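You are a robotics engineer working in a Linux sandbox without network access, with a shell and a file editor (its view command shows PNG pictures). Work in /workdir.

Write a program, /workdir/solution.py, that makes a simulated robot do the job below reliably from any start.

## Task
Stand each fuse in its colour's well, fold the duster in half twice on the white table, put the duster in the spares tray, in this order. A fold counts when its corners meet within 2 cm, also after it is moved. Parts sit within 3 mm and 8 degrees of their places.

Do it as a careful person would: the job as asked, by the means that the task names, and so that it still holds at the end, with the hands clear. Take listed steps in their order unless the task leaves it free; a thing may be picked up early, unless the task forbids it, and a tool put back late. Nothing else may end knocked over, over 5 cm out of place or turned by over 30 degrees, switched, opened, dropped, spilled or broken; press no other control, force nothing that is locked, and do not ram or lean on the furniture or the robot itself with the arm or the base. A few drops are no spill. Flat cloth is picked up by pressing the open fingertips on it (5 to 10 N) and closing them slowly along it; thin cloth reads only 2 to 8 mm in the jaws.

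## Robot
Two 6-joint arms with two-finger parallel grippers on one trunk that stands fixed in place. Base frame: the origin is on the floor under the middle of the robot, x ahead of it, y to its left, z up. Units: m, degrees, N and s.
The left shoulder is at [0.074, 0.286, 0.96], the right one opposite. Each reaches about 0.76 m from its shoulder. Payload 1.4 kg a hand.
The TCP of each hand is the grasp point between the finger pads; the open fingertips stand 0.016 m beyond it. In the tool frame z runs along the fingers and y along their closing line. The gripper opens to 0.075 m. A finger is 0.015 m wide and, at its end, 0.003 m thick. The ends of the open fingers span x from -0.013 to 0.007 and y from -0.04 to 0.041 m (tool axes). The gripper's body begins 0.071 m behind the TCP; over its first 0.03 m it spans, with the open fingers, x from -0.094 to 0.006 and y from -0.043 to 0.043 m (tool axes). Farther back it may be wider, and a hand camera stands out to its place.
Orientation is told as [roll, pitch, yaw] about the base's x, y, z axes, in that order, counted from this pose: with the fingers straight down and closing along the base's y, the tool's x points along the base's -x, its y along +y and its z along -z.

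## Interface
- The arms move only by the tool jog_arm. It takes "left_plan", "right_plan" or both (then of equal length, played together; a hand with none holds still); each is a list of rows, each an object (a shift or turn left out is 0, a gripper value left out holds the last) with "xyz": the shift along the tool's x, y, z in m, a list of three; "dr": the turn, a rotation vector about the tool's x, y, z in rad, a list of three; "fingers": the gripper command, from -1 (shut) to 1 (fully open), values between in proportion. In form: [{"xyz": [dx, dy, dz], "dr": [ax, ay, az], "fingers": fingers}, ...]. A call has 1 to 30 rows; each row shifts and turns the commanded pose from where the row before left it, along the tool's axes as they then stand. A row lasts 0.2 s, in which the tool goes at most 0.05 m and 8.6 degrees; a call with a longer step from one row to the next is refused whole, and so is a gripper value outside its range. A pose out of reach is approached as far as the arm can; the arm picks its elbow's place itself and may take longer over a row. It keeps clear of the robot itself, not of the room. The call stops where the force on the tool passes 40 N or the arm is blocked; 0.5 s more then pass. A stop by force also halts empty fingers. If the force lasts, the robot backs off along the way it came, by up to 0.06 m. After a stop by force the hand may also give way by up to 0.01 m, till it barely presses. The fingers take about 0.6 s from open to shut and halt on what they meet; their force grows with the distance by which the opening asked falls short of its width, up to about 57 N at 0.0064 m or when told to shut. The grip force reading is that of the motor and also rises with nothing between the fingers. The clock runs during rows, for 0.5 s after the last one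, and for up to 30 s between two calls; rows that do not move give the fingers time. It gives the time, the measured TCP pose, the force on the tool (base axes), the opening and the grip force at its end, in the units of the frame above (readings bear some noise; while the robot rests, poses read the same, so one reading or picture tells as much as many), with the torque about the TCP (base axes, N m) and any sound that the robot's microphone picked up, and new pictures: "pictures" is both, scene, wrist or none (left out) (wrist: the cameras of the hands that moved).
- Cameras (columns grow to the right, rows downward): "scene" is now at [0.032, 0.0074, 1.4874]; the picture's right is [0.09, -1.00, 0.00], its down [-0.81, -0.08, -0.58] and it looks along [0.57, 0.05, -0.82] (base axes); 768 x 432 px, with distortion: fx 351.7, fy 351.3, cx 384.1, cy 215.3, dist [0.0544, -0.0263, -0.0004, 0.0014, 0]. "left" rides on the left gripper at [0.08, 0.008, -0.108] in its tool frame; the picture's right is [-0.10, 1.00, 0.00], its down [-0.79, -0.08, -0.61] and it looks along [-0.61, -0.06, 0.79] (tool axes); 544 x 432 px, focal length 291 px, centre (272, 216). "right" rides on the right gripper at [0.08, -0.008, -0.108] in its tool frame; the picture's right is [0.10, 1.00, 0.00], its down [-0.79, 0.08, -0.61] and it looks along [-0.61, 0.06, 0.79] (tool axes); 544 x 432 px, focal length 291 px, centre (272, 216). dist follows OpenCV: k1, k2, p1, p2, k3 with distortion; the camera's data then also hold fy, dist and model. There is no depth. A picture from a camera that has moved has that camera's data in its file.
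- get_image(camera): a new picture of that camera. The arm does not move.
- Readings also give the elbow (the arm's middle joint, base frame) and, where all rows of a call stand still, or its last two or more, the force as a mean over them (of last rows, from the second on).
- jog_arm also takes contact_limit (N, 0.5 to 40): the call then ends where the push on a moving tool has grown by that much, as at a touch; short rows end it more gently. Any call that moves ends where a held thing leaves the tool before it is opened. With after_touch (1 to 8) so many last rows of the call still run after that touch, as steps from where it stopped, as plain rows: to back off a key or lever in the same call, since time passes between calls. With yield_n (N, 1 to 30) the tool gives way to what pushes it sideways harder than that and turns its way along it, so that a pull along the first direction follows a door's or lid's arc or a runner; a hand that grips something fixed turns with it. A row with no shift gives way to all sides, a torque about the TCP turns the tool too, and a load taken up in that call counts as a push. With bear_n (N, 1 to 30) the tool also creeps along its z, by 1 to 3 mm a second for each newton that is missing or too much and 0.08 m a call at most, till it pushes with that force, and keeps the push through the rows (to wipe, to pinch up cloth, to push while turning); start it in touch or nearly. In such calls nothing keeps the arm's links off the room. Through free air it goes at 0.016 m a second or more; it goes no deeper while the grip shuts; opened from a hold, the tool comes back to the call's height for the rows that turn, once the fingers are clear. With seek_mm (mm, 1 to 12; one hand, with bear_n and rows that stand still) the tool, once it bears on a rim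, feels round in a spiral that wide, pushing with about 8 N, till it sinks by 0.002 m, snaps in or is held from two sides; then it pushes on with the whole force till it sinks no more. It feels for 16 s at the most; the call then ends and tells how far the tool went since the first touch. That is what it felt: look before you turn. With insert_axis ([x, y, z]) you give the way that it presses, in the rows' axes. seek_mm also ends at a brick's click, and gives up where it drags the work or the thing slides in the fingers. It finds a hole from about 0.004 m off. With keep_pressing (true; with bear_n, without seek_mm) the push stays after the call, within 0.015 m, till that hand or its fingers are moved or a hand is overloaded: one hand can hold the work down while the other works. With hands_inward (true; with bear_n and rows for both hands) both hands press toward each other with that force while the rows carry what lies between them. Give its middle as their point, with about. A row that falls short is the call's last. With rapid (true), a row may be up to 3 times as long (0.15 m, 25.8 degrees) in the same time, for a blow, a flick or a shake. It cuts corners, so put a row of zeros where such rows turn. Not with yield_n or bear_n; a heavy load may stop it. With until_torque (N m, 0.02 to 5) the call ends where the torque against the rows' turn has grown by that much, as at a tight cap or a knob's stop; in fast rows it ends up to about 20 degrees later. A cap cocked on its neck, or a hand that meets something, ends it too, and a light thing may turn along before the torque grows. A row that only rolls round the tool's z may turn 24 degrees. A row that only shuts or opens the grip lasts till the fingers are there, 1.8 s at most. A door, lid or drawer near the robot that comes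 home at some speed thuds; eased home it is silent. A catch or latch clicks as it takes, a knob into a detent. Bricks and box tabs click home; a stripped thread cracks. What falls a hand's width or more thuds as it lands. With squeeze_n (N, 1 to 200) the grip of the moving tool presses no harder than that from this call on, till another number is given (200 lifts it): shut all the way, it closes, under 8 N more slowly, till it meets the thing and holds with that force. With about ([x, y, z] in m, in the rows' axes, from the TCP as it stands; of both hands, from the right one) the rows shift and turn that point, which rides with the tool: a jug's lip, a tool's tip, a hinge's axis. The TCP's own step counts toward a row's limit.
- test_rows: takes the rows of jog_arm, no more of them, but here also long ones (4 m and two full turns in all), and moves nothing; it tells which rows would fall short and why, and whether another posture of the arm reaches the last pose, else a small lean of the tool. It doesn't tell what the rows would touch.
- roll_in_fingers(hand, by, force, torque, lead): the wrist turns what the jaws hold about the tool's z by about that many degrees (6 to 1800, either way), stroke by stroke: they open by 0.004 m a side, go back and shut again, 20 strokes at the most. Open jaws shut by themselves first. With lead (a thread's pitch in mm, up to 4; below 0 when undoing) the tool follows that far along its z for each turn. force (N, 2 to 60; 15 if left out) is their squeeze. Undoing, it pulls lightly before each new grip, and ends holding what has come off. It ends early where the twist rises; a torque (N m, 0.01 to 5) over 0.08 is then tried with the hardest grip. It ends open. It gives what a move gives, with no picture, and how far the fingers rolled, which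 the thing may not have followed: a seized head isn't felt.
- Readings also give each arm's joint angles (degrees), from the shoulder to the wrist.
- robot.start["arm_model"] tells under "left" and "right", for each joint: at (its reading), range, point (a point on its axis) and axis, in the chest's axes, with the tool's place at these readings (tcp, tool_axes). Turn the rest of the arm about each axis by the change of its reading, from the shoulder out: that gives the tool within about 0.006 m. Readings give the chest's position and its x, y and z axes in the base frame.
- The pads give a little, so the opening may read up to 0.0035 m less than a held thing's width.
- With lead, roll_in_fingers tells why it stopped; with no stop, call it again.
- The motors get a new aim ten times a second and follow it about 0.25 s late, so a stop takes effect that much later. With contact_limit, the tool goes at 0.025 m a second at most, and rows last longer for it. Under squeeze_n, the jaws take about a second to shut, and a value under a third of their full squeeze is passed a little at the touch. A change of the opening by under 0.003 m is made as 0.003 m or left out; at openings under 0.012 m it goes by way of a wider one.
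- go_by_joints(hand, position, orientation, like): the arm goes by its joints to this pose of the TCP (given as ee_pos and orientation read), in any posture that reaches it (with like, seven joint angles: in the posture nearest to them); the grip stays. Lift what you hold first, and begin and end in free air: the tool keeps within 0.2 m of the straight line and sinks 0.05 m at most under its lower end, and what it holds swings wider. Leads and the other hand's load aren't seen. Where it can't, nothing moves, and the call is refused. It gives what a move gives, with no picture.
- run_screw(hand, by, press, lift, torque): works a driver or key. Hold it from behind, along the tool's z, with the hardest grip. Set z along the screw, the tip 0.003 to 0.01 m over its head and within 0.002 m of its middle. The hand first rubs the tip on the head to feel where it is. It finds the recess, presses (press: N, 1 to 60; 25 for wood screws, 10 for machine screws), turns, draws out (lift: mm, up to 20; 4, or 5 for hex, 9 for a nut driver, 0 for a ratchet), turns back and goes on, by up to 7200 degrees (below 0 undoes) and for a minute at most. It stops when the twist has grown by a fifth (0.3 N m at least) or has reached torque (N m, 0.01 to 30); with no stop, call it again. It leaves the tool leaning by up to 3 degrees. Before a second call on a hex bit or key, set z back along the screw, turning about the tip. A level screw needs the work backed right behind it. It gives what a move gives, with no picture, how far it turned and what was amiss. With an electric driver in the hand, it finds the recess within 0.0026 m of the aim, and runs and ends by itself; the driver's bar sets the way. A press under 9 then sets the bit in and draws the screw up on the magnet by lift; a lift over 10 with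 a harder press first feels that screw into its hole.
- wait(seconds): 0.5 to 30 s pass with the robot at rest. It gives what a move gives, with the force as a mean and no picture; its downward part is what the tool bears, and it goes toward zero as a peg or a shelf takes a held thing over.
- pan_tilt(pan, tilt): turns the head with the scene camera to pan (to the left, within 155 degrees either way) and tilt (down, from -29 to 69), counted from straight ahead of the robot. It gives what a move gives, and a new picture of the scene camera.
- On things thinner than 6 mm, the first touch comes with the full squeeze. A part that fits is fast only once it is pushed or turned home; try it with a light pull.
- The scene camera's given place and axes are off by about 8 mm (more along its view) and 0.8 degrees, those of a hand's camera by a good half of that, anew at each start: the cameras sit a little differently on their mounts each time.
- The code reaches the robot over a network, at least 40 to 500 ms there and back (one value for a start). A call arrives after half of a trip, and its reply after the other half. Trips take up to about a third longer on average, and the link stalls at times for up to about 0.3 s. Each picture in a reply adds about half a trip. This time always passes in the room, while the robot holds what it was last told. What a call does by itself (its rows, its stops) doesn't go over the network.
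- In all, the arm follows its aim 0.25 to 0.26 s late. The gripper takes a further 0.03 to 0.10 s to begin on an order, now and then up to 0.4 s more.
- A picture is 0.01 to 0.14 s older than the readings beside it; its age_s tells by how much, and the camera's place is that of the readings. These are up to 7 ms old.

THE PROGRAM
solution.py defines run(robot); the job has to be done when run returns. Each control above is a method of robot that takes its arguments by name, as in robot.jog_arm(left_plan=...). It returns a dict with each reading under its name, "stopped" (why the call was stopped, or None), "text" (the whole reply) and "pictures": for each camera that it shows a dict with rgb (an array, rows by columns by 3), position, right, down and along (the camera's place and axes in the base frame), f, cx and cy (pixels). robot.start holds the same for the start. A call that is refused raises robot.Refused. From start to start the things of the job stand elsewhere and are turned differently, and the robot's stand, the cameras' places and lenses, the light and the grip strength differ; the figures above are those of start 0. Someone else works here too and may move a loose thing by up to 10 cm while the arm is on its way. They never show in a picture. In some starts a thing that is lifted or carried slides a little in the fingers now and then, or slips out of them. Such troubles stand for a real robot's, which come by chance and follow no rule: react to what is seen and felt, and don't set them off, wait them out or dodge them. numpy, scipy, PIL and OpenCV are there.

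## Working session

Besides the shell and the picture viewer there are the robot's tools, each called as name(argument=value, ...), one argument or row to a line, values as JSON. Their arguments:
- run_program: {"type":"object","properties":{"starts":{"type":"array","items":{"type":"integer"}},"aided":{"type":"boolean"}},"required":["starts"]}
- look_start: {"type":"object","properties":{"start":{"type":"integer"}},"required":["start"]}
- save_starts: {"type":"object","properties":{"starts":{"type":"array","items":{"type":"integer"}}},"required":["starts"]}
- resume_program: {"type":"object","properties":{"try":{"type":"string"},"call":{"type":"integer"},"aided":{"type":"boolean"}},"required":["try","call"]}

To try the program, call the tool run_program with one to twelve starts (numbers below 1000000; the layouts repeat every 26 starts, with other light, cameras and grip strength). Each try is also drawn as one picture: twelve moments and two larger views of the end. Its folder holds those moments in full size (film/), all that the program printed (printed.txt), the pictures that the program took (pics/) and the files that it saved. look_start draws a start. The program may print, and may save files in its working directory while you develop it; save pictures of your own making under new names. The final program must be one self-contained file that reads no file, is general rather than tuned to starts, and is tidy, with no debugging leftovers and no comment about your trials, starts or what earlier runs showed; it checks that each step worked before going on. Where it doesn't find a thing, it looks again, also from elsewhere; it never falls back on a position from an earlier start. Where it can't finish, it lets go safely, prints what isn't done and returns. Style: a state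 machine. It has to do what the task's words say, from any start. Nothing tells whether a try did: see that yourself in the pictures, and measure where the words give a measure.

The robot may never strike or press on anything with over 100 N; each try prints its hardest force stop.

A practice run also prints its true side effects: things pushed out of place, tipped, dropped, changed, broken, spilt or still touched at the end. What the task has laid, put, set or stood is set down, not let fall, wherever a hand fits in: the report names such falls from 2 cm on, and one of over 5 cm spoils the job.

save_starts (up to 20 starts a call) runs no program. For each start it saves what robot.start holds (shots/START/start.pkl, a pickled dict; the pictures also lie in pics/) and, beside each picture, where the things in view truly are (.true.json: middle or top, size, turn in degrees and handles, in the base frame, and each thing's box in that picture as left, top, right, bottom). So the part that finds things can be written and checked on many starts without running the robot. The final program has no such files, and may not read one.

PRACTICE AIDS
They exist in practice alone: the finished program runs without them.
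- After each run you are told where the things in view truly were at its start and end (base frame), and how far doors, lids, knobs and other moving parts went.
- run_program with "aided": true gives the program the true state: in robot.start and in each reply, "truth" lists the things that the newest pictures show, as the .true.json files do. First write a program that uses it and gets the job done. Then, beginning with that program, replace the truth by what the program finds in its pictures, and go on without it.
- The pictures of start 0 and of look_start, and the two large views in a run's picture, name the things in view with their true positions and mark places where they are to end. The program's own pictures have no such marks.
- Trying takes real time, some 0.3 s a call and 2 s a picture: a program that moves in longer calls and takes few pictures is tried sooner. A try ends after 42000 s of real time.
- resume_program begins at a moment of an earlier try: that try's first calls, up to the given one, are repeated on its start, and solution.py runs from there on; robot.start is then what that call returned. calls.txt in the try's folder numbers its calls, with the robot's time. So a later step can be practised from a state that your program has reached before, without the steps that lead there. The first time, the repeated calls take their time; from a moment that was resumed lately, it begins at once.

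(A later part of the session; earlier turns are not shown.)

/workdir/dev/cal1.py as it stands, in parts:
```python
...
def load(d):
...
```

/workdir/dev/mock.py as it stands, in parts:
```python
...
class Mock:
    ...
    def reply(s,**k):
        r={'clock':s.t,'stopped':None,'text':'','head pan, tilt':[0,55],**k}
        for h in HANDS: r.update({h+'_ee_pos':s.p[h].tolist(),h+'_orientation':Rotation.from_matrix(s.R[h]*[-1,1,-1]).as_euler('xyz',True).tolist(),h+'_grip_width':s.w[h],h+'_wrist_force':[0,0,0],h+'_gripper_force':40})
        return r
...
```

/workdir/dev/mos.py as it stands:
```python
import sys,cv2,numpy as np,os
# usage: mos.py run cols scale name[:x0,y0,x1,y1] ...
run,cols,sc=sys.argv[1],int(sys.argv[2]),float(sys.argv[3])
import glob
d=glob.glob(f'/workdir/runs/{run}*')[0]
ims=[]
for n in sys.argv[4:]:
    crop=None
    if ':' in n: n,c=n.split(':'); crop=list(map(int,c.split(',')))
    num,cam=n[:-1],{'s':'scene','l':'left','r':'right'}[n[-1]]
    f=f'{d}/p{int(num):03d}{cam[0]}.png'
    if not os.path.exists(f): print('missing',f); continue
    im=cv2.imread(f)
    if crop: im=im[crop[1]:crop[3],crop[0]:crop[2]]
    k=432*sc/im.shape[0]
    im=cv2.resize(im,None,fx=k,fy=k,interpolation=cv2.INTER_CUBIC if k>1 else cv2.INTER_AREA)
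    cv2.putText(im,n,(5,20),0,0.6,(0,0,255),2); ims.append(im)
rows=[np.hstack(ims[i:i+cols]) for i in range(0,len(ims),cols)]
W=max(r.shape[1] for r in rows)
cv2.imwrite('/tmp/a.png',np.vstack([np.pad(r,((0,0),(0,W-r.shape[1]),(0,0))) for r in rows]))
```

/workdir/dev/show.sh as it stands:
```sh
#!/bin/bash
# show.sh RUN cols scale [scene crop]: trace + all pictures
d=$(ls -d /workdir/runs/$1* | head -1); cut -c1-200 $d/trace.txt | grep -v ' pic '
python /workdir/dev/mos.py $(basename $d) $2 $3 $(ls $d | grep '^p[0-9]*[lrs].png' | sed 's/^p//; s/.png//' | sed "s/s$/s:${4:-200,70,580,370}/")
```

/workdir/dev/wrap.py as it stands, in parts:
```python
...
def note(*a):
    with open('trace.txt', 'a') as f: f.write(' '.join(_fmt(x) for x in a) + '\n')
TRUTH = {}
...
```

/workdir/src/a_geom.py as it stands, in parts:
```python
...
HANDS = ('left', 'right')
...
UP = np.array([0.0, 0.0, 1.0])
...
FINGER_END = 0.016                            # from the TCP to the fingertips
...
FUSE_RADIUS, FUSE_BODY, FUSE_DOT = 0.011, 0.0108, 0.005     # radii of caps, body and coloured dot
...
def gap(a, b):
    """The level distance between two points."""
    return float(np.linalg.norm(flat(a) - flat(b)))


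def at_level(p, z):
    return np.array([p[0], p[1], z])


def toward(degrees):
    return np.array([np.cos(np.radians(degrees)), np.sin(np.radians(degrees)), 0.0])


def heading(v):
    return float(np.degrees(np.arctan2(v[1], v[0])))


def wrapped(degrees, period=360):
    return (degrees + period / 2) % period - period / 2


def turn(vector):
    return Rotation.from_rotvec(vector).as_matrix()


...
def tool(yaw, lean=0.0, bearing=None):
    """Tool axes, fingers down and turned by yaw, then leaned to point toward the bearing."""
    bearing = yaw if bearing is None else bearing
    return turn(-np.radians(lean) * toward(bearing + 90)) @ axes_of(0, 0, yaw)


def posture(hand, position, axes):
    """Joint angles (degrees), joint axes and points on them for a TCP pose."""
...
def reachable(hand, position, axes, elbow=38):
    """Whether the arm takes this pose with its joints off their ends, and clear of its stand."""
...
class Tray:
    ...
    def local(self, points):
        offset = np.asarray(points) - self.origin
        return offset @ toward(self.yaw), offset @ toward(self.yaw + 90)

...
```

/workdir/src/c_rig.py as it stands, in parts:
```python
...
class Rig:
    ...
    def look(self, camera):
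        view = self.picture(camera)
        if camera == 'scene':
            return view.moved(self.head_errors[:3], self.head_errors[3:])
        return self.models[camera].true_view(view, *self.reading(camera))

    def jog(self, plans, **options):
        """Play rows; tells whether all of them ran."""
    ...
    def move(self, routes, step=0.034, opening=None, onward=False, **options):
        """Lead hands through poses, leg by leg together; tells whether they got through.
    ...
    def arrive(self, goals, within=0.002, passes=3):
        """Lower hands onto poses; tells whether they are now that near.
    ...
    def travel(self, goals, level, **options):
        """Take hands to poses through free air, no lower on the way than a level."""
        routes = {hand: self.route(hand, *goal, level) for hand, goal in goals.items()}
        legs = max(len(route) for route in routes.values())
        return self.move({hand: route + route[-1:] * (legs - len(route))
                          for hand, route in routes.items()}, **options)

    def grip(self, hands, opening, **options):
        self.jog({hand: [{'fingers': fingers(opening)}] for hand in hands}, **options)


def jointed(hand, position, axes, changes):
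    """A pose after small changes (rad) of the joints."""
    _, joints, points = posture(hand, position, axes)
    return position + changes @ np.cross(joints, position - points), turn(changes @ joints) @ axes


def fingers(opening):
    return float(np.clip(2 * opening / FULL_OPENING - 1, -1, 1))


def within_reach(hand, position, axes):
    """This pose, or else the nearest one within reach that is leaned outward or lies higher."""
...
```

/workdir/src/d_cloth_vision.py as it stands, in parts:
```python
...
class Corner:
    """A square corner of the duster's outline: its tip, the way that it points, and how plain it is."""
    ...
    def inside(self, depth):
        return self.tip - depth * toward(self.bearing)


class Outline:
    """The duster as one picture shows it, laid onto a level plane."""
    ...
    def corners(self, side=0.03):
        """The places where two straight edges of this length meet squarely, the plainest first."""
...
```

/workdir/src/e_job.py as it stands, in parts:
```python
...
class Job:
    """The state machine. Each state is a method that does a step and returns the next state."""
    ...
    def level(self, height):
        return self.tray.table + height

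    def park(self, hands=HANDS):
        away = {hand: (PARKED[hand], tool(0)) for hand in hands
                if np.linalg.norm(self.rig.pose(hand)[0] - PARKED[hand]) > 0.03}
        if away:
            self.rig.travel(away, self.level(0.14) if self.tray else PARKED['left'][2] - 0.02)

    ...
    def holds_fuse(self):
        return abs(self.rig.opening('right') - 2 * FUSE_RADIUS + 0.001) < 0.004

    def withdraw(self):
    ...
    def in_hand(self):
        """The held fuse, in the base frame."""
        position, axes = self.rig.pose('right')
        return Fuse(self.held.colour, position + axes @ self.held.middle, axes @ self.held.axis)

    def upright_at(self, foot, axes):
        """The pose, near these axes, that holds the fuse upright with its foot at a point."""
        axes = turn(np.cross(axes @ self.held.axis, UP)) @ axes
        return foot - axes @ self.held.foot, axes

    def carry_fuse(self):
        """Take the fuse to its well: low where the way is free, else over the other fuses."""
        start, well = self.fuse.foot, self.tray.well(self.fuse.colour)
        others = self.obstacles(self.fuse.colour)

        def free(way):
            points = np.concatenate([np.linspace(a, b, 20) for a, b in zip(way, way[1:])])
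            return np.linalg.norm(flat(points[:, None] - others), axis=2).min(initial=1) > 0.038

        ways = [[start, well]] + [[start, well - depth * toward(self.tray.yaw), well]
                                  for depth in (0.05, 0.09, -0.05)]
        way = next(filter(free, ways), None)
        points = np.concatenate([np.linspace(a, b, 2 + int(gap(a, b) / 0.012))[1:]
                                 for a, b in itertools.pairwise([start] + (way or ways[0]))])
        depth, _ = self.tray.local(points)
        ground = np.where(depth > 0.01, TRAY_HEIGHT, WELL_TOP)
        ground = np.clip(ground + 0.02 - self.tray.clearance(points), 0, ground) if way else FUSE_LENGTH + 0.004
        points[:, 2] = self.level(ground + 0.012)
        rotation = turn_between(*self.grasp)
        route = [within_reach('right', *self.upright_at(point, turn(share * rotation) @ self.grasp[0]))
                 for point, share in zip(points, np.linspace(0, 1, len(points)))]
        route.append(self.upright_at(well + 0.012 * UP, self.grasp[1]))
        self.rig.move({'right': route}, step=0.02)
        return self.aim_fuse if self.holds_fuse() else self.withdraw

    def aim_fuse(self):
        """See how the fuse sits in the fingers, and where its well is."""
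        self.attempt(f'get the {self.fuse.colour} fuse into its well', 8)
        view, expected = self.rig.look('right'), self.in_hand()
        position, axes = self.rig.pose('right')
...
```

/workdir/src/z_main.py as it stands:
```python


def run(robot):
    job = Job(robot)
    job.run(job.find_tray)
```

```bash
cd /workdir && bash dev/show.sh 018 5 0.6 | cut -c1-170; cp /tmp/a.png /tmp/b.png; bash dev/show.sh 016 5 0.6 | cut -c1-170; python -c "
import cv2,numpy as np
r=[cv2.imread('/tmp/a.png'),cv2.imread('/tmp/b.png')]; W=max(a.shape[1] for a in r)
cv2.imwrite('/tmp/a.png',np.vstack([np.pad(i,((0,0),(0,W-i.shape[1]),(0,0))) for i in r]))"
```

```text
#159 t=280 fold
   moved left [284.176 213.124 19.1373] w 0.0023 52.9 F (-0.2, 0.1, 0.8)
   moved right [324.525 -102.943 20.1948] w 0.0023 52.6 F (0.2, 1.3, 1.1)
#163 t=290 regrasp
TRUTH  [[0.434 0.313 0.741] [0.507 -0.05 0.741] [0.349 -0.101 0.755] [0.298 0.25 0.742]] 0.7 0.763 {}
(([0.4497 0.3137 0.738], 55.64, 0.7728), ([0.5115 -0.0581 0.738], -32.89, 0.6896))
  axes left -35 0 wanted 145.6
  axes right 55 6 wanted 57.11
  corner [0.4444 0.3008 0.738] 57.32 0.8631 moved [-5.2465 -12.8466 0]
  corner [0.5082 -0.0569 0.738] -35.15 0.8389 moved [-3.2661 1.1976 0]
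   arrive {left: [-1.0946 -0.4911 -1.0276], right: [-3.1057 -3.4779 -10.8797]} ([0.1 0.2 -0.3], [0.7 -0.8 -0.1])
  aim left [431.458 280.613 737.994]
  aim right [488.626 -43.048 737.994]
   pressed left [430.268 278.722 0.7697] w 0.0503 0.1 F (0.9, -0.5, 10.8)
   pressed right [484.945 -46.1128 -2.3622] w 0.0502 0 F (-2.2, -2, 11)
   weak left [429.058 276.342 0.8011] w 0 5.9 F (-0.4, -1.8, 10.4)
   closed left [429.058 276.342 0.8011] w 0 5.7 F (0.8, -1.1, 10.3)
   closed right [474.721 -37.8208 -2.0709] w 0.0023 52.6 F (-1, 0.7, 9.6)
   tilt (-0.9386, 2.907)
   lifted left [430.949 279.421 22.6302] w 0 5.6 F (-0.5, -1.2, -0.9)
   lifted right [483.083 -41.6818 15.8905] w 0.0023 53.1 F (3.5, 2.3, 0)
#152 t=268 spread
yaws {left: -35.63, right: 125}
   moved left [477.03 205.381 159.786] w 0.0023 52.9 F (2.2, 0.1, 0.2)
   moved right [510.712 -50.7018 173.672] w 0.0023 52.6 F (-2.3, -0.7, 0.1)
   moved left [522.269 235.416 401.703] w 0.0023 52.9 F (2.8, -0.1, 2.1)
   moved right [555.841 -73.4591 395.439] w 0.0023 53.4 F (-1.2, -0.8, -1.4)
TRUTH hang [[0.462 0.289 0.817] [0.515 -0.04 0.803] [0.553 -0.081 1.152] [0.525 0.244 1.138]] 0.14 1.173 {}
#158 t=275 lay
   moved left [285.801 214.014 159.63] w 0.0023 53.2 F (1.7, -1, -0.9)
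   moved right [328.894 -101.763 161.311] w 0.0023 52.9 F (1.1, 1.3, -0.3)
TRUTH laid [[0.434 0.312 0.741] [0.508 -0.05 0.741] [0.343 -0.107 0.919] [0.284 0.222 0.886]] 0.56 0.919 {}
#162 t=280 fold
```

View /tmp/a.png

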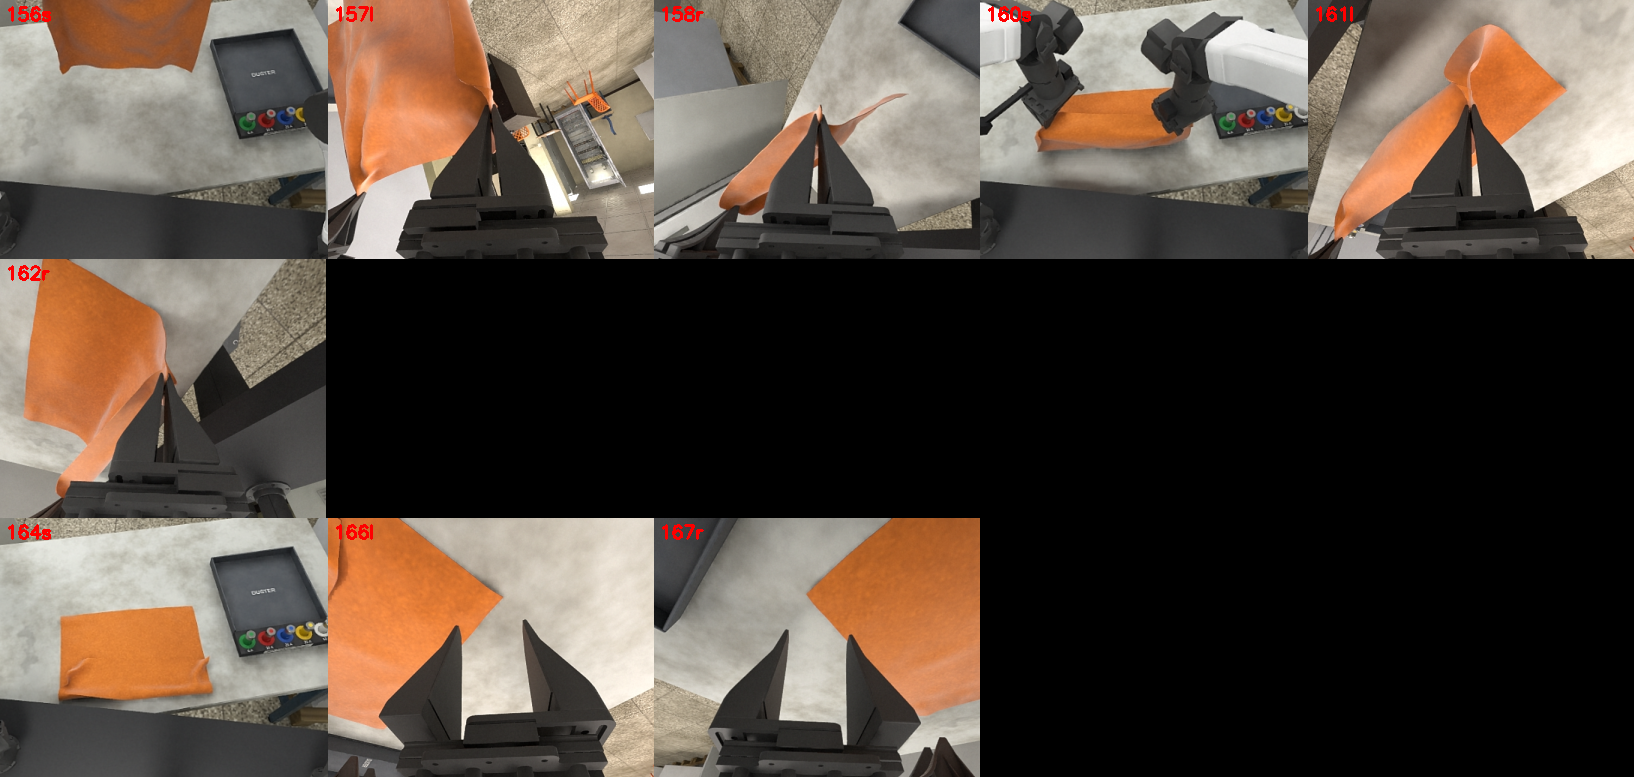

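```bash
cd /workdir && cat > dev/y0.py <<'E'
import os, re
DUSTER = 0.37
PINCH_TIP = np.array([0.002, 0, FINGER_END])
SIDE = {'left': 1, 'right': -1}
STIFFNESS = np.array([80, 80, 80, 40, 10, 10.0])
class Vars(dict):
    __getattr__ = dict.get
def variant(self, defaults, table):
    T = self.rig.robot.start
    m = re.search(r'start(\d+)', os.getcwd())
    if not hasattr(self, 'number'): self.number = int(m.group(1)) if m else LAYOUT(self)
    v = Vars(defaults); v.update(table[self.number % len(table)]); note('variant', self.number, table[self.number % len(table)])
    return v
def LAYOUT(self):
    return min(TRAYS, key=lambda s: np.linalg.norm(np.array(TRAYS[s][:2]) - np.array(TRUTH_TRAY(self))) + 0.01 * abs(TRAYS[s][2] - self.tray.yaw))
def TRUTH_TRAY(self):
    w = [t for n, t in TRUTH.items() if 'blue' in n and 'fuse' in n]
    return (w[0].get('centre') or w[0]['top'])[:2] if w else self.tray.origin[:2]
def tip_pose(point, axes): return point - axes @ PINCH_TIP, axes
def tip_of(self, hand):
    p, a = self.rig.pose(hand); return p + a @ PINCH_TIP
def truth(self, tag=''):
    t = TRUTH.get('duster')
    if not t: return
    c = np.array(t['own_corners']); b = getattr(self, 'bench', (0, 0))[1]; M = np.array([toward(b), toward(b + 90), UP])
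    rel = lambda i, j: np.round(1e3 * M @ (c[i] - c[j])).astype(int)
    note('TRUTH', tag, np.round(1e3 * (c @ M.T - [0, 0, 0.74])).astype(int), 'top', round(1e3 * (t.get('top_z') - 0.74)), '| 3-0', rel(3, 0), '2-1', rel(2, 1), '0-1', rel(0, 1), 'spread', round(1e3 * max(np.linalg.norm(a - b) for a in c for b in c)))
def status(self, tag, hands=HANDS):
    note('  ', tag, *[(h, np.round(1e3 * (tip_of(self, h) - self.level(0) * UP), 1), 'w', round(1e3 * self.rig.opening(h), 1), 'Fz', self.rig.reply[h + '_wrist_force'][2], 'tilt', round(np.degrees(np.arcsin(self.rig.pose(h)[1][2, 1])), 1)) for h in hands])
def pinch_axes(hand, point, wanted, period=180):
    best = []
    for yaw in range(-100, 101, 5):
        for lean in range(0, 43, 2):
            axes = tool(yaw, lean)
            if all(reachable(hand, *tip_pose(point + rise * UP, axes), elbow=32) for rise in (0, 0.03)):
                best.append((lean + 0.4 * abs(wrapped(yaw - wanted, period)) + 0.02 * abs(yaw), yaw, lean)); break
    _, yaw, lean = min(best); note('  axes', hand, yaw, lean, 'wanted', wanted)
    return tool(yaw, lean)
def leaned(hand, point, yaw, first=0):
    for lean in range(first, 44, 2):
        if all(reachable(hand, *tip_pose(point + rise * UP, tool(yaw, lean)), elbow=30) for rise in (0, 0.025)): note('  lean', hand, round(yaw), lean); return tool(yaw, lean)
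    note('  OUT OF REACH', hand); return tool(yaw, 40)
def tilted(hand, point, axes, way, wanted=0):
    for angle in sorted(range(-60, 61, 3), key=lambda a: abs(a - wanted)):
        pose = tip_pose(point, turn(np.radians(angle) * np.cross(UP, way)) @ axes)
        if reachable(hand, *pose, elbow=30): return pose
    note('  no tilt', hand, point)
    return within_reach(hand, *tip_pose(point, axes))
def near_corner(self, view, corner, reach=0.04):
    found = [c for c in Outline(view, corner.tip, 0.12, 0.001).corners(0.025) if gap(c.tip, corner.tip) < reach and abs(wrapped(c.bearing - corner.bearing)) < 35]
    if found: note('  corner', found[0].tip, found[0].bearing, found[0].plainness, 'moved', np.round(1e3 * (found[0].tip - corner.tip), 1))
    else: note('  corner not found')
    return found[0] if found else corner
def pressed(hand, point, axes, force):
    position, _ = tip_pose(point, axes)
    _, joints, points = posture(hand, position, axes)
    return jointed(hand, position, axes, np.cross(joints, point - points) @ (-force * UP) / STIFFNESS)
def press_close(self, points, axes, opening, force=7, passes=2):
    rig = self.rig
    goals = {h: tip_pose(p + 0.016 * UP, axes[h]) for h, p in points.items()}
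    rig.move({h: [g] for h, g in goals.items()}, step=0.02); rig.arrive(goals, passes=passes)
    rig.move({h: [tip_pose(p, axes[h]), pressed(h, p, axes[h], force)] for h, p in points.items()}, step=0.006, onward=True)
    status(self, 'pressed', points); note('   aim', *[np.round(1e3 * p, 1) for p in points.values()])
    rig.jog({h: [{'fingers': fingers(w)} for w in [*np.linspace(opening, 0.017, 2 + int((opening - 0.017) / 0.009))[1:], 0]] for h in points})
    for h in points:
        if rig.reply[h + '_gripper_force'] < 30: rig.grip([h], 0)
    status(self, 'closed', points)
def spot(self, depth, side, height):
    return self.bench[0] + depth * toward(self.bench[1]) + side * toward(self.bench[1] + 90) + height * UP
def set_bench(self):
    yaw = self.tray.yaw / 2
    for depth in np.arange(-0.12, 0.2, 0.005):
        origin = self.tray.point(depth, 0.39)
        ends = origin + np.outer([-0.185, 0.185], toward(yaw + 90))
        if ends[:, 0].min() > 0.245 and self.tray.local(ends)[0].min() > -0.125: break
    self.bench = origin, yaw; note('bench', origin, yaw)
def both(self, points, half, yaws, **kw):
    routes = {h: [within_reach(h, *tip_pose(spot(self, d, s * (p[2] if len(p) > 2 else half), z), tool(yaws[h]))) for p in points for d, z in [p[:2]]] for h, s in SIDE.items()}
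    ok = self.rig.move(routes, **kw); status(self, 'moved'); return ok
def still(self, n, hands=HANDS): self.rig.jog({h: [{}] * n for h in hands})
def ramp(a, b, n): return [tuple(p) for p in np.linspace(a, b, n + 1)[1:]]
def yaw_of(axes): return heading(np.cross(axes[:, 1], UP))
def scene_outline(self):
    return Outline(self.rig.look('scene'), self.tray.point(0.12, 0.43), 0.4)
def quad(self, o):
    (cx, cy), (w, h), a = cv2.minAreaRect(o.rim[:, :2].astype(np.float32))
    b = wrapped(a - self.bench[1], 90) + self.bench[1]
    u, v = o.rim @ toward(b), o.rim @ toward(b + 90)
    c = {name: o.rim[np.argmax(su * u + sv * v)] for name, su, sv in (('fl', 1, 1), ('fr', 1, -1), ('nl', -1, 1), ('nr', -1, -1))}
    note('quad', b, np.ptp(u), np.ptp(v), o.area)
    return b, c
def survey_duster(self):
    rig = self.rig; self.park(); set_bench(self); note('cwd', os.getcwd())
    cs = scene_outline(self).corners()[:2]; truth(self)
    cs = dict(zip(HANDS, sorted(cs, key=lambda c: -c.tip[1]))); turned = {}
    for depth, opening in ((0.024, 0.05), (0.03, 0.05), (0.016, 0.04), (0.02, 0.06)):
        axes = {h: pinch_axes(h, c.inside(depth), c.bearing, 90) for h, c in cs.items()}
        rig.travel({h: within_reach(h, *tip_pose(c.inside(depth) + 0.06 * UP, axes[h])) for h, c in cs.items()}, self.level(0.12), opening=opening)
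        cs = {h: near_corner(self, rig.look(h), c) for h, c in cs.items()}
        points = {h: c.inside(depth) for h, c in cs.items()}
        press_close(self, points, axes, opening, 7, passes=1)
        rig.move({h: [within_reach(h, *tip_pose(p + 0.025 * UP, axes[h]))] for h, p in points.items()}, step=0.012, onward=True)
        for h in list(cs):
            if rig.opening(h) > 0.0012: turned[h] = yaw_of(axes[h]) + wrapped(self.bench[1] + 45 * SIDE[h] - cs.pop(h).bearing)
        if not cs: break
    else: return None
    self.yaws = {h: float(np.clip(y, -110, 125)) for h, y in turned.items()}; note('yaws', turned)
    return self.spread
def spread(self):
    rig, yaws = self.rig, self.yaws
    mid = {h: (yaws[h] + yaw_of(rig.pose(h)[1])) / 2 for h in HANDS}
    both(self, [(0.2, 0.16, 0.13)], 0, mid, step=0.03)
    both(self, [(0.16, 0.30, 0.15), (0.1, 0.39, 0.16), (0.03, 0.39, 0.16)], 0, yaws, step=0.03)
    still(self, 3); rig.look('scene'); truth(self, 'hang')
    both(self, [(0.04, 0.35)] + ramp((0.04, 0.35), (0.33, 0.08), 6) + [(0.35, 0.03)], 0.162, yaws, step=0.022)
    rig.move({h: [within_reach(h, rig.pose(h)[0] + s * toward(self.bench[1] + 70 * SIDE[h]) + z * UP, rig.pose(h)[1]) for s, z in ((0.015, 0.005), (0.03, 0.07))] for h in HANDS}, step=0.01, opening=0.04)
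    self.park()
    return self.first
def lift_and_lay(self, points, axes, way, ends, V):
    """points: pinched; ends: where the crease is to end"""
    rig = self.rig
    def go(path, **kw):
        rig.move({h: [tilted(h, ends[h] - s * way + z * UP, axes[h], way, a) for s, z, a in path] for h in points}, **kw)
    reach = 0.185 + V.drag
    rig.move({h: [tilted(h, p + z * UP, axes[h], way) for z in (0.04, 0.1, 0.15, V.top)] for h, p in points.items()}, step=0.015, onward=True)
    status(self, 'up', points)
    go([(reach, V.top, 0)], step=0.015, onward=True); still(self, 3, points); rig.look('scene'); truth(self, 'hang')
    go([(reach - 0.03, 0.165, 5)] + ramp((reach - 0.03, 0.165, 5), (0.02, 0.04, V.tilt), 4) + [(0, 0.02, V.tilt)], step=0.014, onward=True)
    status(self, 'laid', points)
    rig.move({h: [tilted(h, ends[h] + s * way + z * UP, axes[h], way, V.tilt) for s, z in ((0.005, 0.022), (0.02, 0.04), (0.02, 0.08))] for h in points}, step=0.008, opening=0.03, onward=True)
    self.park()
def first(self):
    rig = self.rig
    V = variant(self, dict(opening=0.05, force=7, inset=0.02, drag=0.03, top=0.195, tilt=24), FIRST)
    o = scene_outline(self); truth(self, 'flat'); b, c = quad(self, o)
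    f, l = toward(b), toward(b + 90)
    tips = {h: Corner(c['n' + h[0]], b + 135 * SIDE[h]) for h in HANDS}
    def middle(h): return tips[h].tip + DUSTER / 2 * f - SIDE[h] * V.inset * l
    axes = {h: leaned(h, middle(h), b - 90 * SIDE[h]) for h in HANDS}
    rig.travel({h: within_reach(h, *tip_pose(middle(h) - 0.1 * f + 0.09 * UP, axes[h])) for h in HANDS}, self.level(0.12), opening=V.opening)
    tips = {h: near_corner(self, rig.look(h), tips[h]) for h in HANDS}
    points = {h: middle(h) for h in HANDS}
    press_close(self, points, axes, V.opening, V.force); rig.look('left'); rig.look('right'); truth(self, 'pinched')
    if min(rig.opening(h) for h in HANDS) < 0.001: return None
    centre = (points['left'] + points['right']) / 2
    back = (centre - spot(self, 0.06, 0, 0)) @ f
    lift_and_lay(self, points, axes, -f, {h: p - back * f for h, p in points.items()}, V)
    return self.second
def second(self):
    rig = self.rig; h = 'right'
    V = variant(self, dict(opening=0.05, force=7, share=0.5, drag=0.03, top=0.2, tilt=24), SECOND)
    o = scene_outline(self); truth(self, 'FOLD1'); b, c = quad(self, o)
    f, l = toward(b), toward(b + 90)
    centre = sum(c.values()) / 4
    axes = {h: leaned(h, centre, b)}
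    rig.travel({h: within_reach(h, *tip_pose(centre - 0.03 * f + 0.17 * UP, axes[h]))}, self.level(0.12), opening=V.opening)
    own = Outline(rig.look(h), centre, 0.3, 0.001); b, k = quad(self, own); note('  own', [np.round(1e3 * (k[n] - c[n])) for n in c]); c = k
    f, l = toward(b), toward(b + 90)
    point = V.share * (c['fl'] + c['fr']) / 2 + (1 - V.share) * (c['nl'] + c['nr']) / 2
    axes = {h: leaned(h, point, b)}
    press_close(self, {h: point}, axes, V.opening, V.force); rig.look(h); truth(self, 'pinched')
    if rig.opening(h) < 0.001: return None
    lift_and_lay(self, {h: point}, axes, -l, {h: point - 0.17 * l}, V)
    return self.third
def third(self):
    o = scene_outline(self); truth(self, 'FOLD2'); quad(self, o)
    return None
Job.survey_duster, Job.spread, Job.first, Job.second, Job.third = survey_duster, spread, first, second, third
FIRST = [dict(), dict(opening=0.036), dict(opening=0.064), dict(force=11)]
SECOND = [dict(opening=0.064, force=10), dict(), dict(opening=0.064, share=0.65, force=10)]
def search_fuses(self, old=Job.search_fuses):
    if self.tries['find all the fuses'] >= 3 and not self.loose: return self.survey_duster
    return old(self)
Job.search_fuses = search_fuses
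E
python - <<'E'
import pickle
T=pickle.load(open('/workdir/dev/trays.pkl','rb'))
open('/workdir/dev/ytr.py','w').write('TRAYS = '+repr({s:(round(float(o[0]),3),round(float(o[1]),3),round(float(y),1)) for s,(o,y) in T.items()})+'\n')
E
python - <<'E'
import re
p='/workdir/src/e_job.py'; s=open(p).read()
s=s.replace("""        return abs(self.rig.opening('right') - 2 * FUSE_RADIUS + 0.001) < 0.004
""","""        return (abs(self.rig.opening('right') - 2 * FUSE_RADIUS + 0.001) < 0.004
                and self.rig.reply['right_gripper_force'] > 20)
""")
s=s.replace("""            return self.aim_fuse
        return self.withdraw
""","""            return self.aim_fuse
        rig.move({'right': [rig.pose('right')]} if False else
                 {'right': [self.upright_at(at_level(well, self.in_hand().foot[2]), self.grasp[1])]},
                 step=0.006, onward=True)
        return self.withdraw
""")
s=s.replace("""        rig.move({'right': [rig.pose('right')]} if False else
                 {'right': [self.upright_at(at_level(well, self.in_hand().foot[2]), self.grasp[1])]},
                 step=0.006, onward=True)
""","""        rig.move({'right': [rig.pose('right')]}, step=0.006, onward=True)
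""")
open(p,'w').write(s)
E
grep -n "onward=True)" src/e_job.py | tail -3; python dev/build.py extra=ytr,y0
```

```text
308:                     onward=True)
312:                     onward=True)
314:        rig.move({'right': [rig.pose('right')]}, step=0.006, onward=True)
1397 lines
```

run_program(
  starts=[26,27,28,29,30,32,33,34,35,37,38,39],
  aided=true,
)

```text
start 26: the program ran to its end; ended at 441 s after 235 calls; force stops 0; side effects: none; picture: runs/031_start26/film.png
truly, at the start (base frame, m): green spare fuse middle [0.397, -0.263, 0.769], turned -96.0 degrees; red spare fuse middle [0.496, -0.064, 0.769], turned -45.0 degrees; blue spare fuse middle [0.402, -0.377, 0.769], turned -85.0 degrees; yellow spare fuse middle [0.382, -0.162, 0.769], turned -106.0 degrees; white spare fuse middle [0.405, -0.336, 0.769], turned -78.0 degrees; duster middle [0.502, 0.25, 0.762], its own corners [[0.434, 0.33, 0.741], [0.428, 0.2, 0.768], [0.493, 0.147, 0.741], [0.597, 0.379, 0.741]], 29% lying open; white table top [0.581, 0.05, 0.74], turned -77.0 degrees; spares tray top [0.642, -0.243, 0.744], turned -77.0 degrees; spares tray middle [0.612, -0.25, 0.755], turned -77.0 degrees
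truly, at the end (base frame, m): green spare fuse middle [0.465, -0.178, 0.773], turned -96.0 degrees; red spare fuse middle [0.476, -0.228, 0.773], turned -6.0 degrees; blue spare fuse middle [0.487, -0.278, 0.773], turned -85.0 degrees; yellow spare fuse middle [0.499, -0.328, 0.773], turned -109.0 degrees; white spare fuse middle [0.514, -0.384, 0.773], turned -80.0 degrees; duster middle [0.488, 0.037, 0.749], its own corners [[0.567, 0.155, 0.741], [0.54, 0.083, 0.743], [0.616, 0.077, 0.741], [0.578, 0.109, 0.741]], 30% lying open; white table top [0.581, 0.05, 0.74], turned -77.0 degrees; spares tray top [0.642, -0.243, 0.744], turned -77.0 degrees; spares tray middle [0.612, -0.25, 0.755], turned -77.0 degrees
Not done: stand the fuses in their wells; fold the duster twice; put the duster in the tray

start 27: the program ran to its end; ended at 408 s after 223 calls; force stops 0; side effects: none; picture: runs/031_start27/film.png
truly, at the start (base frame, m): green spare fuse middle [0.306, -0.33, 0.769], turned -76.0 degrees; red spare fuse middle [0.301, -0.127, 0.769], turned -52.0 degrees; blue spare fuse middle [0.342, -0.467, 0.769], turned -68.0 degrees; yellow spare fuse middle [0.304, -0.233, 0.769], turned -93.0 degrees; white spare fuse middle [0.323, -0.42, 0.769], turned -92.0 degrees; duster middle [0.469, 0.184, 0.762], its own corners [[0.407, 0.269, 0.741], [0.392, 0.139, 0.768], [0.453, 0.082, 0.741], [0.573, 0.306, 0.741]], 29% lying open; white table top [0.533, -0.021, 0.74], turned -81.0 degrees; spares tray top [0.574, -0.318, 0.744], turned -81.0 degrees; spares tray middle [0.544, -0.323, 0.755], turned -81.0 degrees
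truly, at the end (base frame, m): green spare fuse middle [0.403, -0.24, 0.773], turned -76.0 degrees; red spare fuse middle [0.41, -0.29, 0.773], turned -51.0 degrees; blue spare fuse middle [0.418, -0.341, 0.773], turned -27.0 degrees; yellow spare fuse middle [0.426, -0.391, 0.773], turned -93.0 degrees; white spare fuse middle [0.433, -0.442, 0.773], turned -90.0 degrees; duster middle [0.408, -0.06, 0.75], its own corners [[0.483, 0.045, 0.743], [0.482, 0.036, 0.741], [0.523, -0.03, 0.741], [0.457, 0.05, 0.743]], 27% lying open; white table top [0.533, -0.021, 0.74], turned -81.0 degrees; spares tray top [0.574, -0.318, 0.744], turned -81.0 degrees; spares tray middle [0.544, -0.323, 0.755], turned -81.0 degrees
Not done: fold the duster twice; put the duster in the tray

start 28: the program ran to its end; ended at 404 s after 218 calls; force stops 0; side effects: kit cloth is still touched; picture: runs/031_start28/film.png
truly, at the start (base frame, m): green spare fuse middle [0.388, -0.235, 0.769], turned -63.0 degrees; red spare fuse middle [0.471, -0.045, 0.769], turned -35.0 degrees; blue spare fuse middle [0.535, -0.426, 0.769], turned -95.0 degrees; yellow spare fuse middle [0.379, -0.176, 0.769], turned -88.0 degrees; white spare fuse middle [0.423, -0.347, 0.769], turned -59.0 degrees; duster middle [0.492, 0.272, 0.762], its own corners [[0.421, 0.349, 0.741], [0.42, 0.219, 0.768], [0.487, 0.169, 0.741], [0.581, 0.404, 0.741]], 29% lying open; white table top [0.579, 0.076, 0.74], turned -75.0 degrees; spares tray top [0.653, -0.215, 0.744], turned -75.0 degrees; spares tray middle [0.623, -0.223, 0.755], turned -75.0 degrees
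truly, at the end (base frame, m): green spare fuse middle [0.473, -0.157, 0.773], turned -65.0 degrees; red spare fuse middle [0.486, -0.206, 0.773], turned -35.0 degrees; blue spare fuse middle [0.5, -0.255, 0.773], turned -114.0 degrees; yellow spare fuse middle [0.513, -0.305, 0.773], turned -88.0 degrees; white spare fuse middle [0.526, -0.354, 0.773], turned -59.0 degrees; duster middle [0.489, 0.278, 0.76], its own corners [[0.422, 0.348, 0.741], [0.419, 0.219, 0.768], [0.482, 0.168, 0.759], [0.59, 0.426, 0.741]], 30% lying open; white table top [0.579, 0.076, 0.74], turned -75.0 degrees; spares tray top [0.653, -0.215, 0.744], turned -75.0 degrees; spares tray middle [0.623, -0.223, 0.755], turned -75.0 degrees
Not done: fold the duster twice; put the duster in the tray

start 29: the program ran to its end; ended at 247 s after 144 calls; force stops 0; side effects: kit cloth is still touched; picture: runs/031_start29/film.png
truly, at the start (base frame, m): green spare fuse middle [0.298, -0.284, 0.769], turned -94.0 degrees; red spare fuse middle [0.269, -0.168, 0.769], turned -86.0 degrees; blue spare fuse middle [0.311, -0.423, 0.769], turned -100.0 degrees; yellow spare fuse middle [0.285, -0.218, 0.769], turned -92.0 degrees; white spare fuse middle [0.3, -0.333, 0.769], turned -75.0 degrees; duster middle [0.479, 0.199, 0.762], its own corners [[0.423, 0.288, 0.741], [0.398, 0.16, 0.768], [0.455, 0.098, 0.741], [0.592, 0.312, 0.741]], 29% lying open; white table top [0.527, -0.01, 0.74], turned -86.0 degrees; spares tray top [0.545, -0.31, 0.744], turned -86.0 degrees; spares tray middle [0.514, -0.312, 0.755], turned -86.0 degrees
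truly, at the end (base frame, m): yellow spare fuse middle [0.391, -0.372, 0.773], turned -60.0 degrees; white spare fuse middle [0.394, -0.423, 0.773], turned -75.0 degrees; duster middle [0.487, 0.096, 0.742], its own corners [[0.298, 0.28, 0.743], [0.332, -0.089, 0.742], [0.653, -0.097, 0.742], [0.662, 0.269, 0.744]], 91% lying open; white table top [0.527, -0.01, 0.74], turned -86.0 degrees; spares tray middle [0.514, -0.312, 0.755], turned -86.0 degrees
Not done: fold the duster twice; put the duster in the tray

start 30: the program ran to its end; ended at 369 s after 170 calls; force stops 0; side effects: none; picture: runs/031_start30/film.png
truly, at the start (base frame, m): green spare fuse middle [0.323, -0.283, 0.769], turned -110.0 degrees; red spare fuse middle [0.284, -0.19, 0.769], turned -66.0 degrees; blue spare fuse middle [0.373, -0.461, 0.769], turned -56.0 degrees; yellow spare fuse middle [0.292, -0.111, 0.769], turned -104.0 degrees; white spare fuse middle [0.33, -0.337, 0.769], turned -80.0 degrees; duster middle [0.428, 0.215, 0.762], its own corners [[0.36, 0.296, 0.741], [0.353, 0.166, 0.768], [0.418, 0.112, 0.741], [0.524, 0.343, 0.741]], 29% lying open; white table top [0.504, 0.014, 0.74], turned -78.0 degrees; spares tray top [0.563, -0.28, 0.744], turned -78.0 degrees; spares tray middle [0.532, -0.286, 0.755], turned -78.0 degrees
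truly, at the end (base frame, m): green spare fuse middle [0.387, -0.212, 0.773], turned -151.0 degrees; red spare fuse middle [0.397, -0.263, 0.773], turned -86.0 degrees; blue spare fuse middle [0.408, -0.312, 0.773], turned -56.0 degrees; yellow spare fuse middle [0.419, -0.362, 0.773], turned -104.0 degrees; white spare fuse middle [0.429, -0.413, 0.773], turned -80.0 degrees; duster middle [0.445, 0.022, 0.755], its own corners [[0.501, 0.101, 0.742], [0.491, 0.089, 0.741], [0.518, 0.04, 0.741], [0.521, 0.114, 0.744]], 24% lying open; white table top [0.504, 0.014, 0.74], turned -78.0 degrees; spares tray top [0.563, -0.28, 0.744], turned -78.0 degrees; spares tray middle [0.532, -0.286, 0.755], turned -78.0 degrees
Not done: fold the duster twice; put the duster in the tray

start 32: the program ran to its end; ended at 323 s after 184 calls; force stops 0; side effects: none; picture: runs/031_start32/film.png
truly, at the start (base frame, m): green spare fuse middle [0.244, -0.33, 0.769], turned -75.0 degrees; red spare fuse middle [0.279, -0.18, 0.769], turned -113.0 degrees; blue spare fuse middle [0.249, -0.452, 0.769], turned -67.0 degrees; yellow spare fuse middle [0.251, -0.22, 0.769], turned -80.0 degrees; white spare fuse middle [0.25, -0.405, 0.769], turned -85.0 degrees; duster middle [0.451, 0.155, 0.762], its own corners [[0.396, 0.244, 0.741], [0.37, 0.117, 0.768], [0.426, 0.054, 0.741], [0.565, 0.267, 0.741]], 29% lying open; white table top [0.497, -0.055, 0.74], turned -86.0 degrees; spares tray top [0.511, -0.355, 0.744], turned -86.0 degrees; spares tray middle [0.48, -0.357, 0.755], turned -86.0 degrees
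truly, at the end (base frame, m): white spare fuse middle [0.36, -0.466, 0.773], turned -147.0 degrees; duster middle [0.406, 0.046, 0.746], its own corners [[0.52, 0.227, 0.741], [0.464, -0.14, 0.741], [0.477, -0.13, 0.741], [0.505, 0.164, 0.743]], 46% lying open; white table top [0.497, -0.055, 0.74], turned -86.0 degrees; spares tray top [0.511, -0.355, 0.744], turned -86.0 degrees; spares tray middle [0.48, -0.357, 0.755], turned -86.0 degrees
Not done: fold the duster twice; put the duster in the tray

start 33: the program ran to its end; ended at 394 s after 201 calls; force stops 0; side effects: kit cloth is still touched; picture: runs/031_start33/film.png
truly, at the start (base frame, m): green spare fuse middle [0.346, -0.268, 0.769], turned -77.0 degrees; red spare fuse middle [0.345, -0.072, 0.769], turned -89.0 degrees; blue spare fuse middle [0.474, -0.442, 0.769], turned -98.0 degrees; yellow spare fuse middle [0.299, -0.18, 0.769], turned -73.0 degrees; white spare fuse middle [0.337, -0.315, 0.769], turned -67.0 degrees; duster middle [0.425, 0.256, 0.762], its own corners [[0.354, 0.333, 0.741], [0.354, 0.203, 0.768], [0.421, 0.153, 0.741], [0.514, 0.389, 0.741]], 29% lying open; white table top [0.513, 0.06, 0.74], turned -75.0 degrees; spares tray top [0.589, -0.23, 0.744], turned -75.0 degrees; spares tray middle [0.559, -0.238, 0.755], turned -75.0 degrees
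truly, at the end (base frame, m): yellow spare fuse middle [0.45, -0.32, 0.773], turned -92.0 degrees; white spare fuse middle [0.463, -0.37, 0.773], turned -67.0 degrees; duster middle [0.501, 0.151, 0.742], its own corners [[0.303, 0.325, 0.742], [0.359, -0.044, 0.742], [0.678, -0.031, 0.743], [0.665, 0.327, 0.746]], 92% lying open; white table top [0.513, 0.06, 0.74], turned -75.0 degrees; spares tray middle [0.559, -0.238, 0.755], turned -75.0 degrees
Not done: fold the duster twice; put the duster in the tray

start 34: the program ran to its end; ended at 331 s after 156 calls; force stops 0; side effects: none; picture: runs/031_start34/film.png
truly, at the start (base frame, m): green spare fuse middle [0.317, -0.218, 0.769], turned -60.0 degrees; red spare fuse middle [0.285, -0.092, 0.769], turned -85.0 degrees; blue spare fuse middle [0.364, -0.336, 0.769], turned -61.0 degrees; yellow spare fuse middle [0.292, -0.139, 0.769], turned -83.0 degrees; white spare fuse middle [0.337, -0.283, 0.769], turned -91.0 degrees; duster middle [0.402, 0.316, 0.762], its own corners [[0.329, 0.391, 0.741], [0.331, 0.261, 0.768], [0.4, 0.212, 0.741], [0.488, 0.45, 0.741]], 29% lying open; white table top [0.493, 0.121, 0.74], turned -74.0 degrees; spares tray top [0.575, -0.167, 0.744], turned -74.0 degrees; spares tray middle [0.545, -0.176, 0.755], turned -74.0 degrees
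truly, at the end (base frame, m): blue spare fuse middle [0.423, -0.211, 0.773], turned -63.0 degrees; yellow spare fuse middle [0.437, -0.261, 0.773], turned -73.0 degrees; white spare fuse middle [0.452, -0.311, 0.773], turned -91.0 degrees; duster middle [0.417, 0.21, 0.742], its own corners [[0.462, 0.414, 0.741], [0.512, 0.048, 0.741], [0.522, 0.017, 0.741], [0.504, 0.387, 0.742]], 53% lying open; white table top [0.493, 0.121, 0.74], turned -74.0 degrees; spares tray top [0.575, -0.167, 0.744], turned -74.0 degrees; spares tray middle [0.545, -0.176, 0.755], turned -74.0 degrees
Not done: fold the duster twice; put the duster in the tray

start 35: the program ran to its end; ended at 165 s after 95 calls; force stops 0; side effects: none; picture: runs/031_start35/film.png
truly, at the start (base frame, m): green spare fuse middle [0.271, -0.331, 0.769], turned -81.0 degrees; red spare fuse middle [0.283, -0.128, 0.769], turned -116.0 degrees; blue spare fuse middle [0.303, -0.453, 0.769], turned -103.0 degrees; yellow spare fuse middle [0.26, -0.198, 0.769], turned -113.0 degrees; white spare fuse middle [0.3, -0.408, 0.769], turned -74.0 degrees; duster middle [0.437, 0.182, 0.762], its own corners [[0.376, 0.267, 0.741], [0.359, 0.138, 0.768], [0.42, 0.08, 0.741], [0.542, 0.303, 0.741]], 29% lying open; white table top [0.5, -0.024, 0.74], turned -82.0 degrees; spares tray top [0.538, -0.321, 0.744], turned -82.0 degrees; spares tray middle [0.507, -0.326, 0.755], turned -82.0 degrees
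truly, at the end (base frame, m): green spare fuse middle [0.271, -0.331, 0.769], turned -81.0 degrees; red spare fuse middle [0.283, -0.128, 0.769], turned -116.0 degrees; blue spare fuse middle [0.303, -0.453, 0.769], turned -103.0 degrees; yellow spare fuse middle [0.26, -0.198, 0.769], turned -113.0 degrees; white spare fuse middle [0.396, -0.444, 0.773], turned -124.0 degrees; duster middle [0.437, 0.182, 0.762], its own corners [[0.376, 0.267, 0.741], [0.359, 0.138, 0.768], [0.42, 0.08, 0.741], [0.542, 0.303, 0.741]], 29% lying open; white table top [0.5, -0.024, 0.74], turned -82.0 degrees; spares tray top [0.538, -0.321, 0.744], turned -82.0 degrees; spares tray middle [0.507, -0.326, 0.755], turned -82.0 degrees
Stopped: could not get the white fuse into its well
Not done: stand the fuses in their wells; fold the duster twice; put the duster in the tray

start 37: the program ran to its end; ended at 457 s after 256 calls; force stops 0; side effects: kit cloth is still touched; picture: runs/031_start37/film.png
truly, at the start (base frame, m): green spare fuse middle [0.34, -0.308, 0.769], turned -90.0 degrees; red spare fuse middle [0.375, -0.114, 0.769], turned -90.0 degrees; blue spare fuse middle [0.396, -0.472, 0.769], turned -76.0 degrees; yellow spare fuse middle [0.33, -0.229, 0.769], turned -88.0 degrees; white spare fuse middle [0.348, -0.383, 0.769], turned -77.0 degrees; duster middle [0.446, 0.207, 0.762], its own corners [[0.376, 0.285, 0.741], [0.373, 0.155, 0.768], [0.44, 0.104, 0.741], [0.538, 0.338, 0.741]], 29% lying open; white table top [0.529, 0.009, 0.74], turned -76.0 degrees; spares tray top [0.597, -0.283, 0.744], turned -76.0 degrees; spares tray middle [0.567, -0.291, 0.755], turned -76.0 degrees
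truly, at the end (base frame, m): yellow spare fuse middle [0.456, -0.37, 0.773], turned -88.0 degrees; white spare fuse middle [0.469, -0.421, 0.773], turned -81.0 degrees; duster middle [0.492, 0.089, 0.742], its own corners [[0.286, 0.256, 0.742], [0.354, -0.113, 0.742], [0.684, -0.086, 0.743], [0.651, 0.28, 0.745]], 94% lying open; spares tray middle [0.567, -0.291, 0.755], turned -76.0 degrees
Not done: fold the duster twice; put the duster in the tray

start 38: the program ran to its end; ended at 351 s after 173 calls; force stops 0; side effects: none; picture: runs/031_start38/film.png
truly, at the start (base frame, m): green spare fuse middle [0.278, -0.248, 0.769], turned -93.0 degrees; red spare fuse middle [0.289, -0.133, 0.769], turned -97.0 degrees; blue spare fuse middle [0.327, -0.425, 0.769], turned -71.0 degrees; yellow spare fuse middle [0.294, -0.201, 0.769], turned -89.0 degrees; white spare fuse middle [0.289, -0.311, 0.769], turned -88.0 degrees; duster middle [0.431, 0.251, 0.762], its own corners [[0.367, 0.334, 0.741], [0.355, 0.205, 0.768], [0.417, 0.148, 0.741], [0.533, 0.374, 0.741]], 29% lying open; white table top [0.499, 0.047, 0.74], turned -80.0 degrees; spares tray top [0.545, -0.249, 0.744], turned -80.0 degrees; spares tray middle [0.514, -0.254, 0.755], turned -80.0 degrees
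truly, at the end (base frame, m): green spare fuse middle [0.372, -0.175, 0.773], turned -134.0 degrees; red spare fuse middle [0.38, -0.226, 0.773], turned -116.0 degrees; blue spare fuse middle [0.388, -0.276, 0.773], turned -71.0 degrees; yellow spare fuse middle [0.398, -0.325, 0.773], turned -109.0 degrees; white spare fuse middle [0.406, -0.376, 0.773], turned -108.0 degrees; duster middle [0.451, 0.091, 0.75], its own corners [[0.521, 0.207, 0.741], [0.51, 0.162, 0.743], [0.536, 0.179, 0.741], [0.534, 0.169, 0.749]], 27% lying open; white table top [0.499, 0.047, 0.74], turned -80.0 degrees; spares tray top [0.545, -0.249, 0.744], turned -80.0 degrees; spares tray middle [0.514, -0.254, 0.755], turned -80.0 degrees
Not done: fold the duster twice; put the duster in the tray

start 39: the program ran to its end; ended at 355 s after 187 calls; force stops 0; side effects: none; picture: runs/031_start39/film.png
truly, at the start (base frame, m): green spare fuse middle [0.347, -0.313, 0.769], turned -78.0 degrees; red spare fuse middle [0.381, -0.116, 0.769], turned -55.0 degrees; blue spare fuse middle [0.384, -0.422, 0.769], turned -68.0 degrees; yellow spare fuse middle [0.3, -0.123, 0.769], turned -52.0 degrees; white spare fuse middle [0.33, -0.269, 0.769], turned -44.0 degrees; duster middle [0.439, 0.206, 0.762], its own corners [[0.367, 0.283, 0.741], [0.368, 0.153, 0.768], [0.435, 0.103, 0.741], [0.528, 0.339, 0.741]], 29% lying open; white table top [0.527, 0.011, 0.74], turned -75.0 degrees; spares tray top [0.603, -0.28, 0.744], turned -75.0 degrees; spares tray middle [0.573, -0.288, 0.755], turned -75.0 degrees
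truly, at the end (base frame, m): green spare fuse middle [0.424, -0.222, 0.773], turned -49.0 degrees; red spare fuse middle [0.437, -0.271, 0.773], turned -42.0 degrees; blue spare fuse middle [0.451, -0.322, 0.773], turned -68.0 degrees; yellow spare fuse middle [0.3, -0.123, 0.769], turned -52.0 degrees; white spare fuse middle [0.477, -0.421, 0.773], turned -44.0 degrees; duster middle [0.458, 0.034, 0.753], its own corners [[0.44, 0.26, 0.741], [0.533, -0.098, 0.741], [0.493, 0.093, 0.743], [0.489, 0.103, 0.746]], 25% lying open; white table top [0.527, 0.011, 0.74], turned -75.0 degrees; spares tray top [0.603, -0.28, 0.744], turned -75.0 degrees; spares tray middle [0.573, -0.288, 0.755], turned -75.0 degrees
Not done: stand the fuses in their wells; fold the duster twice; put the duster in the tray
```

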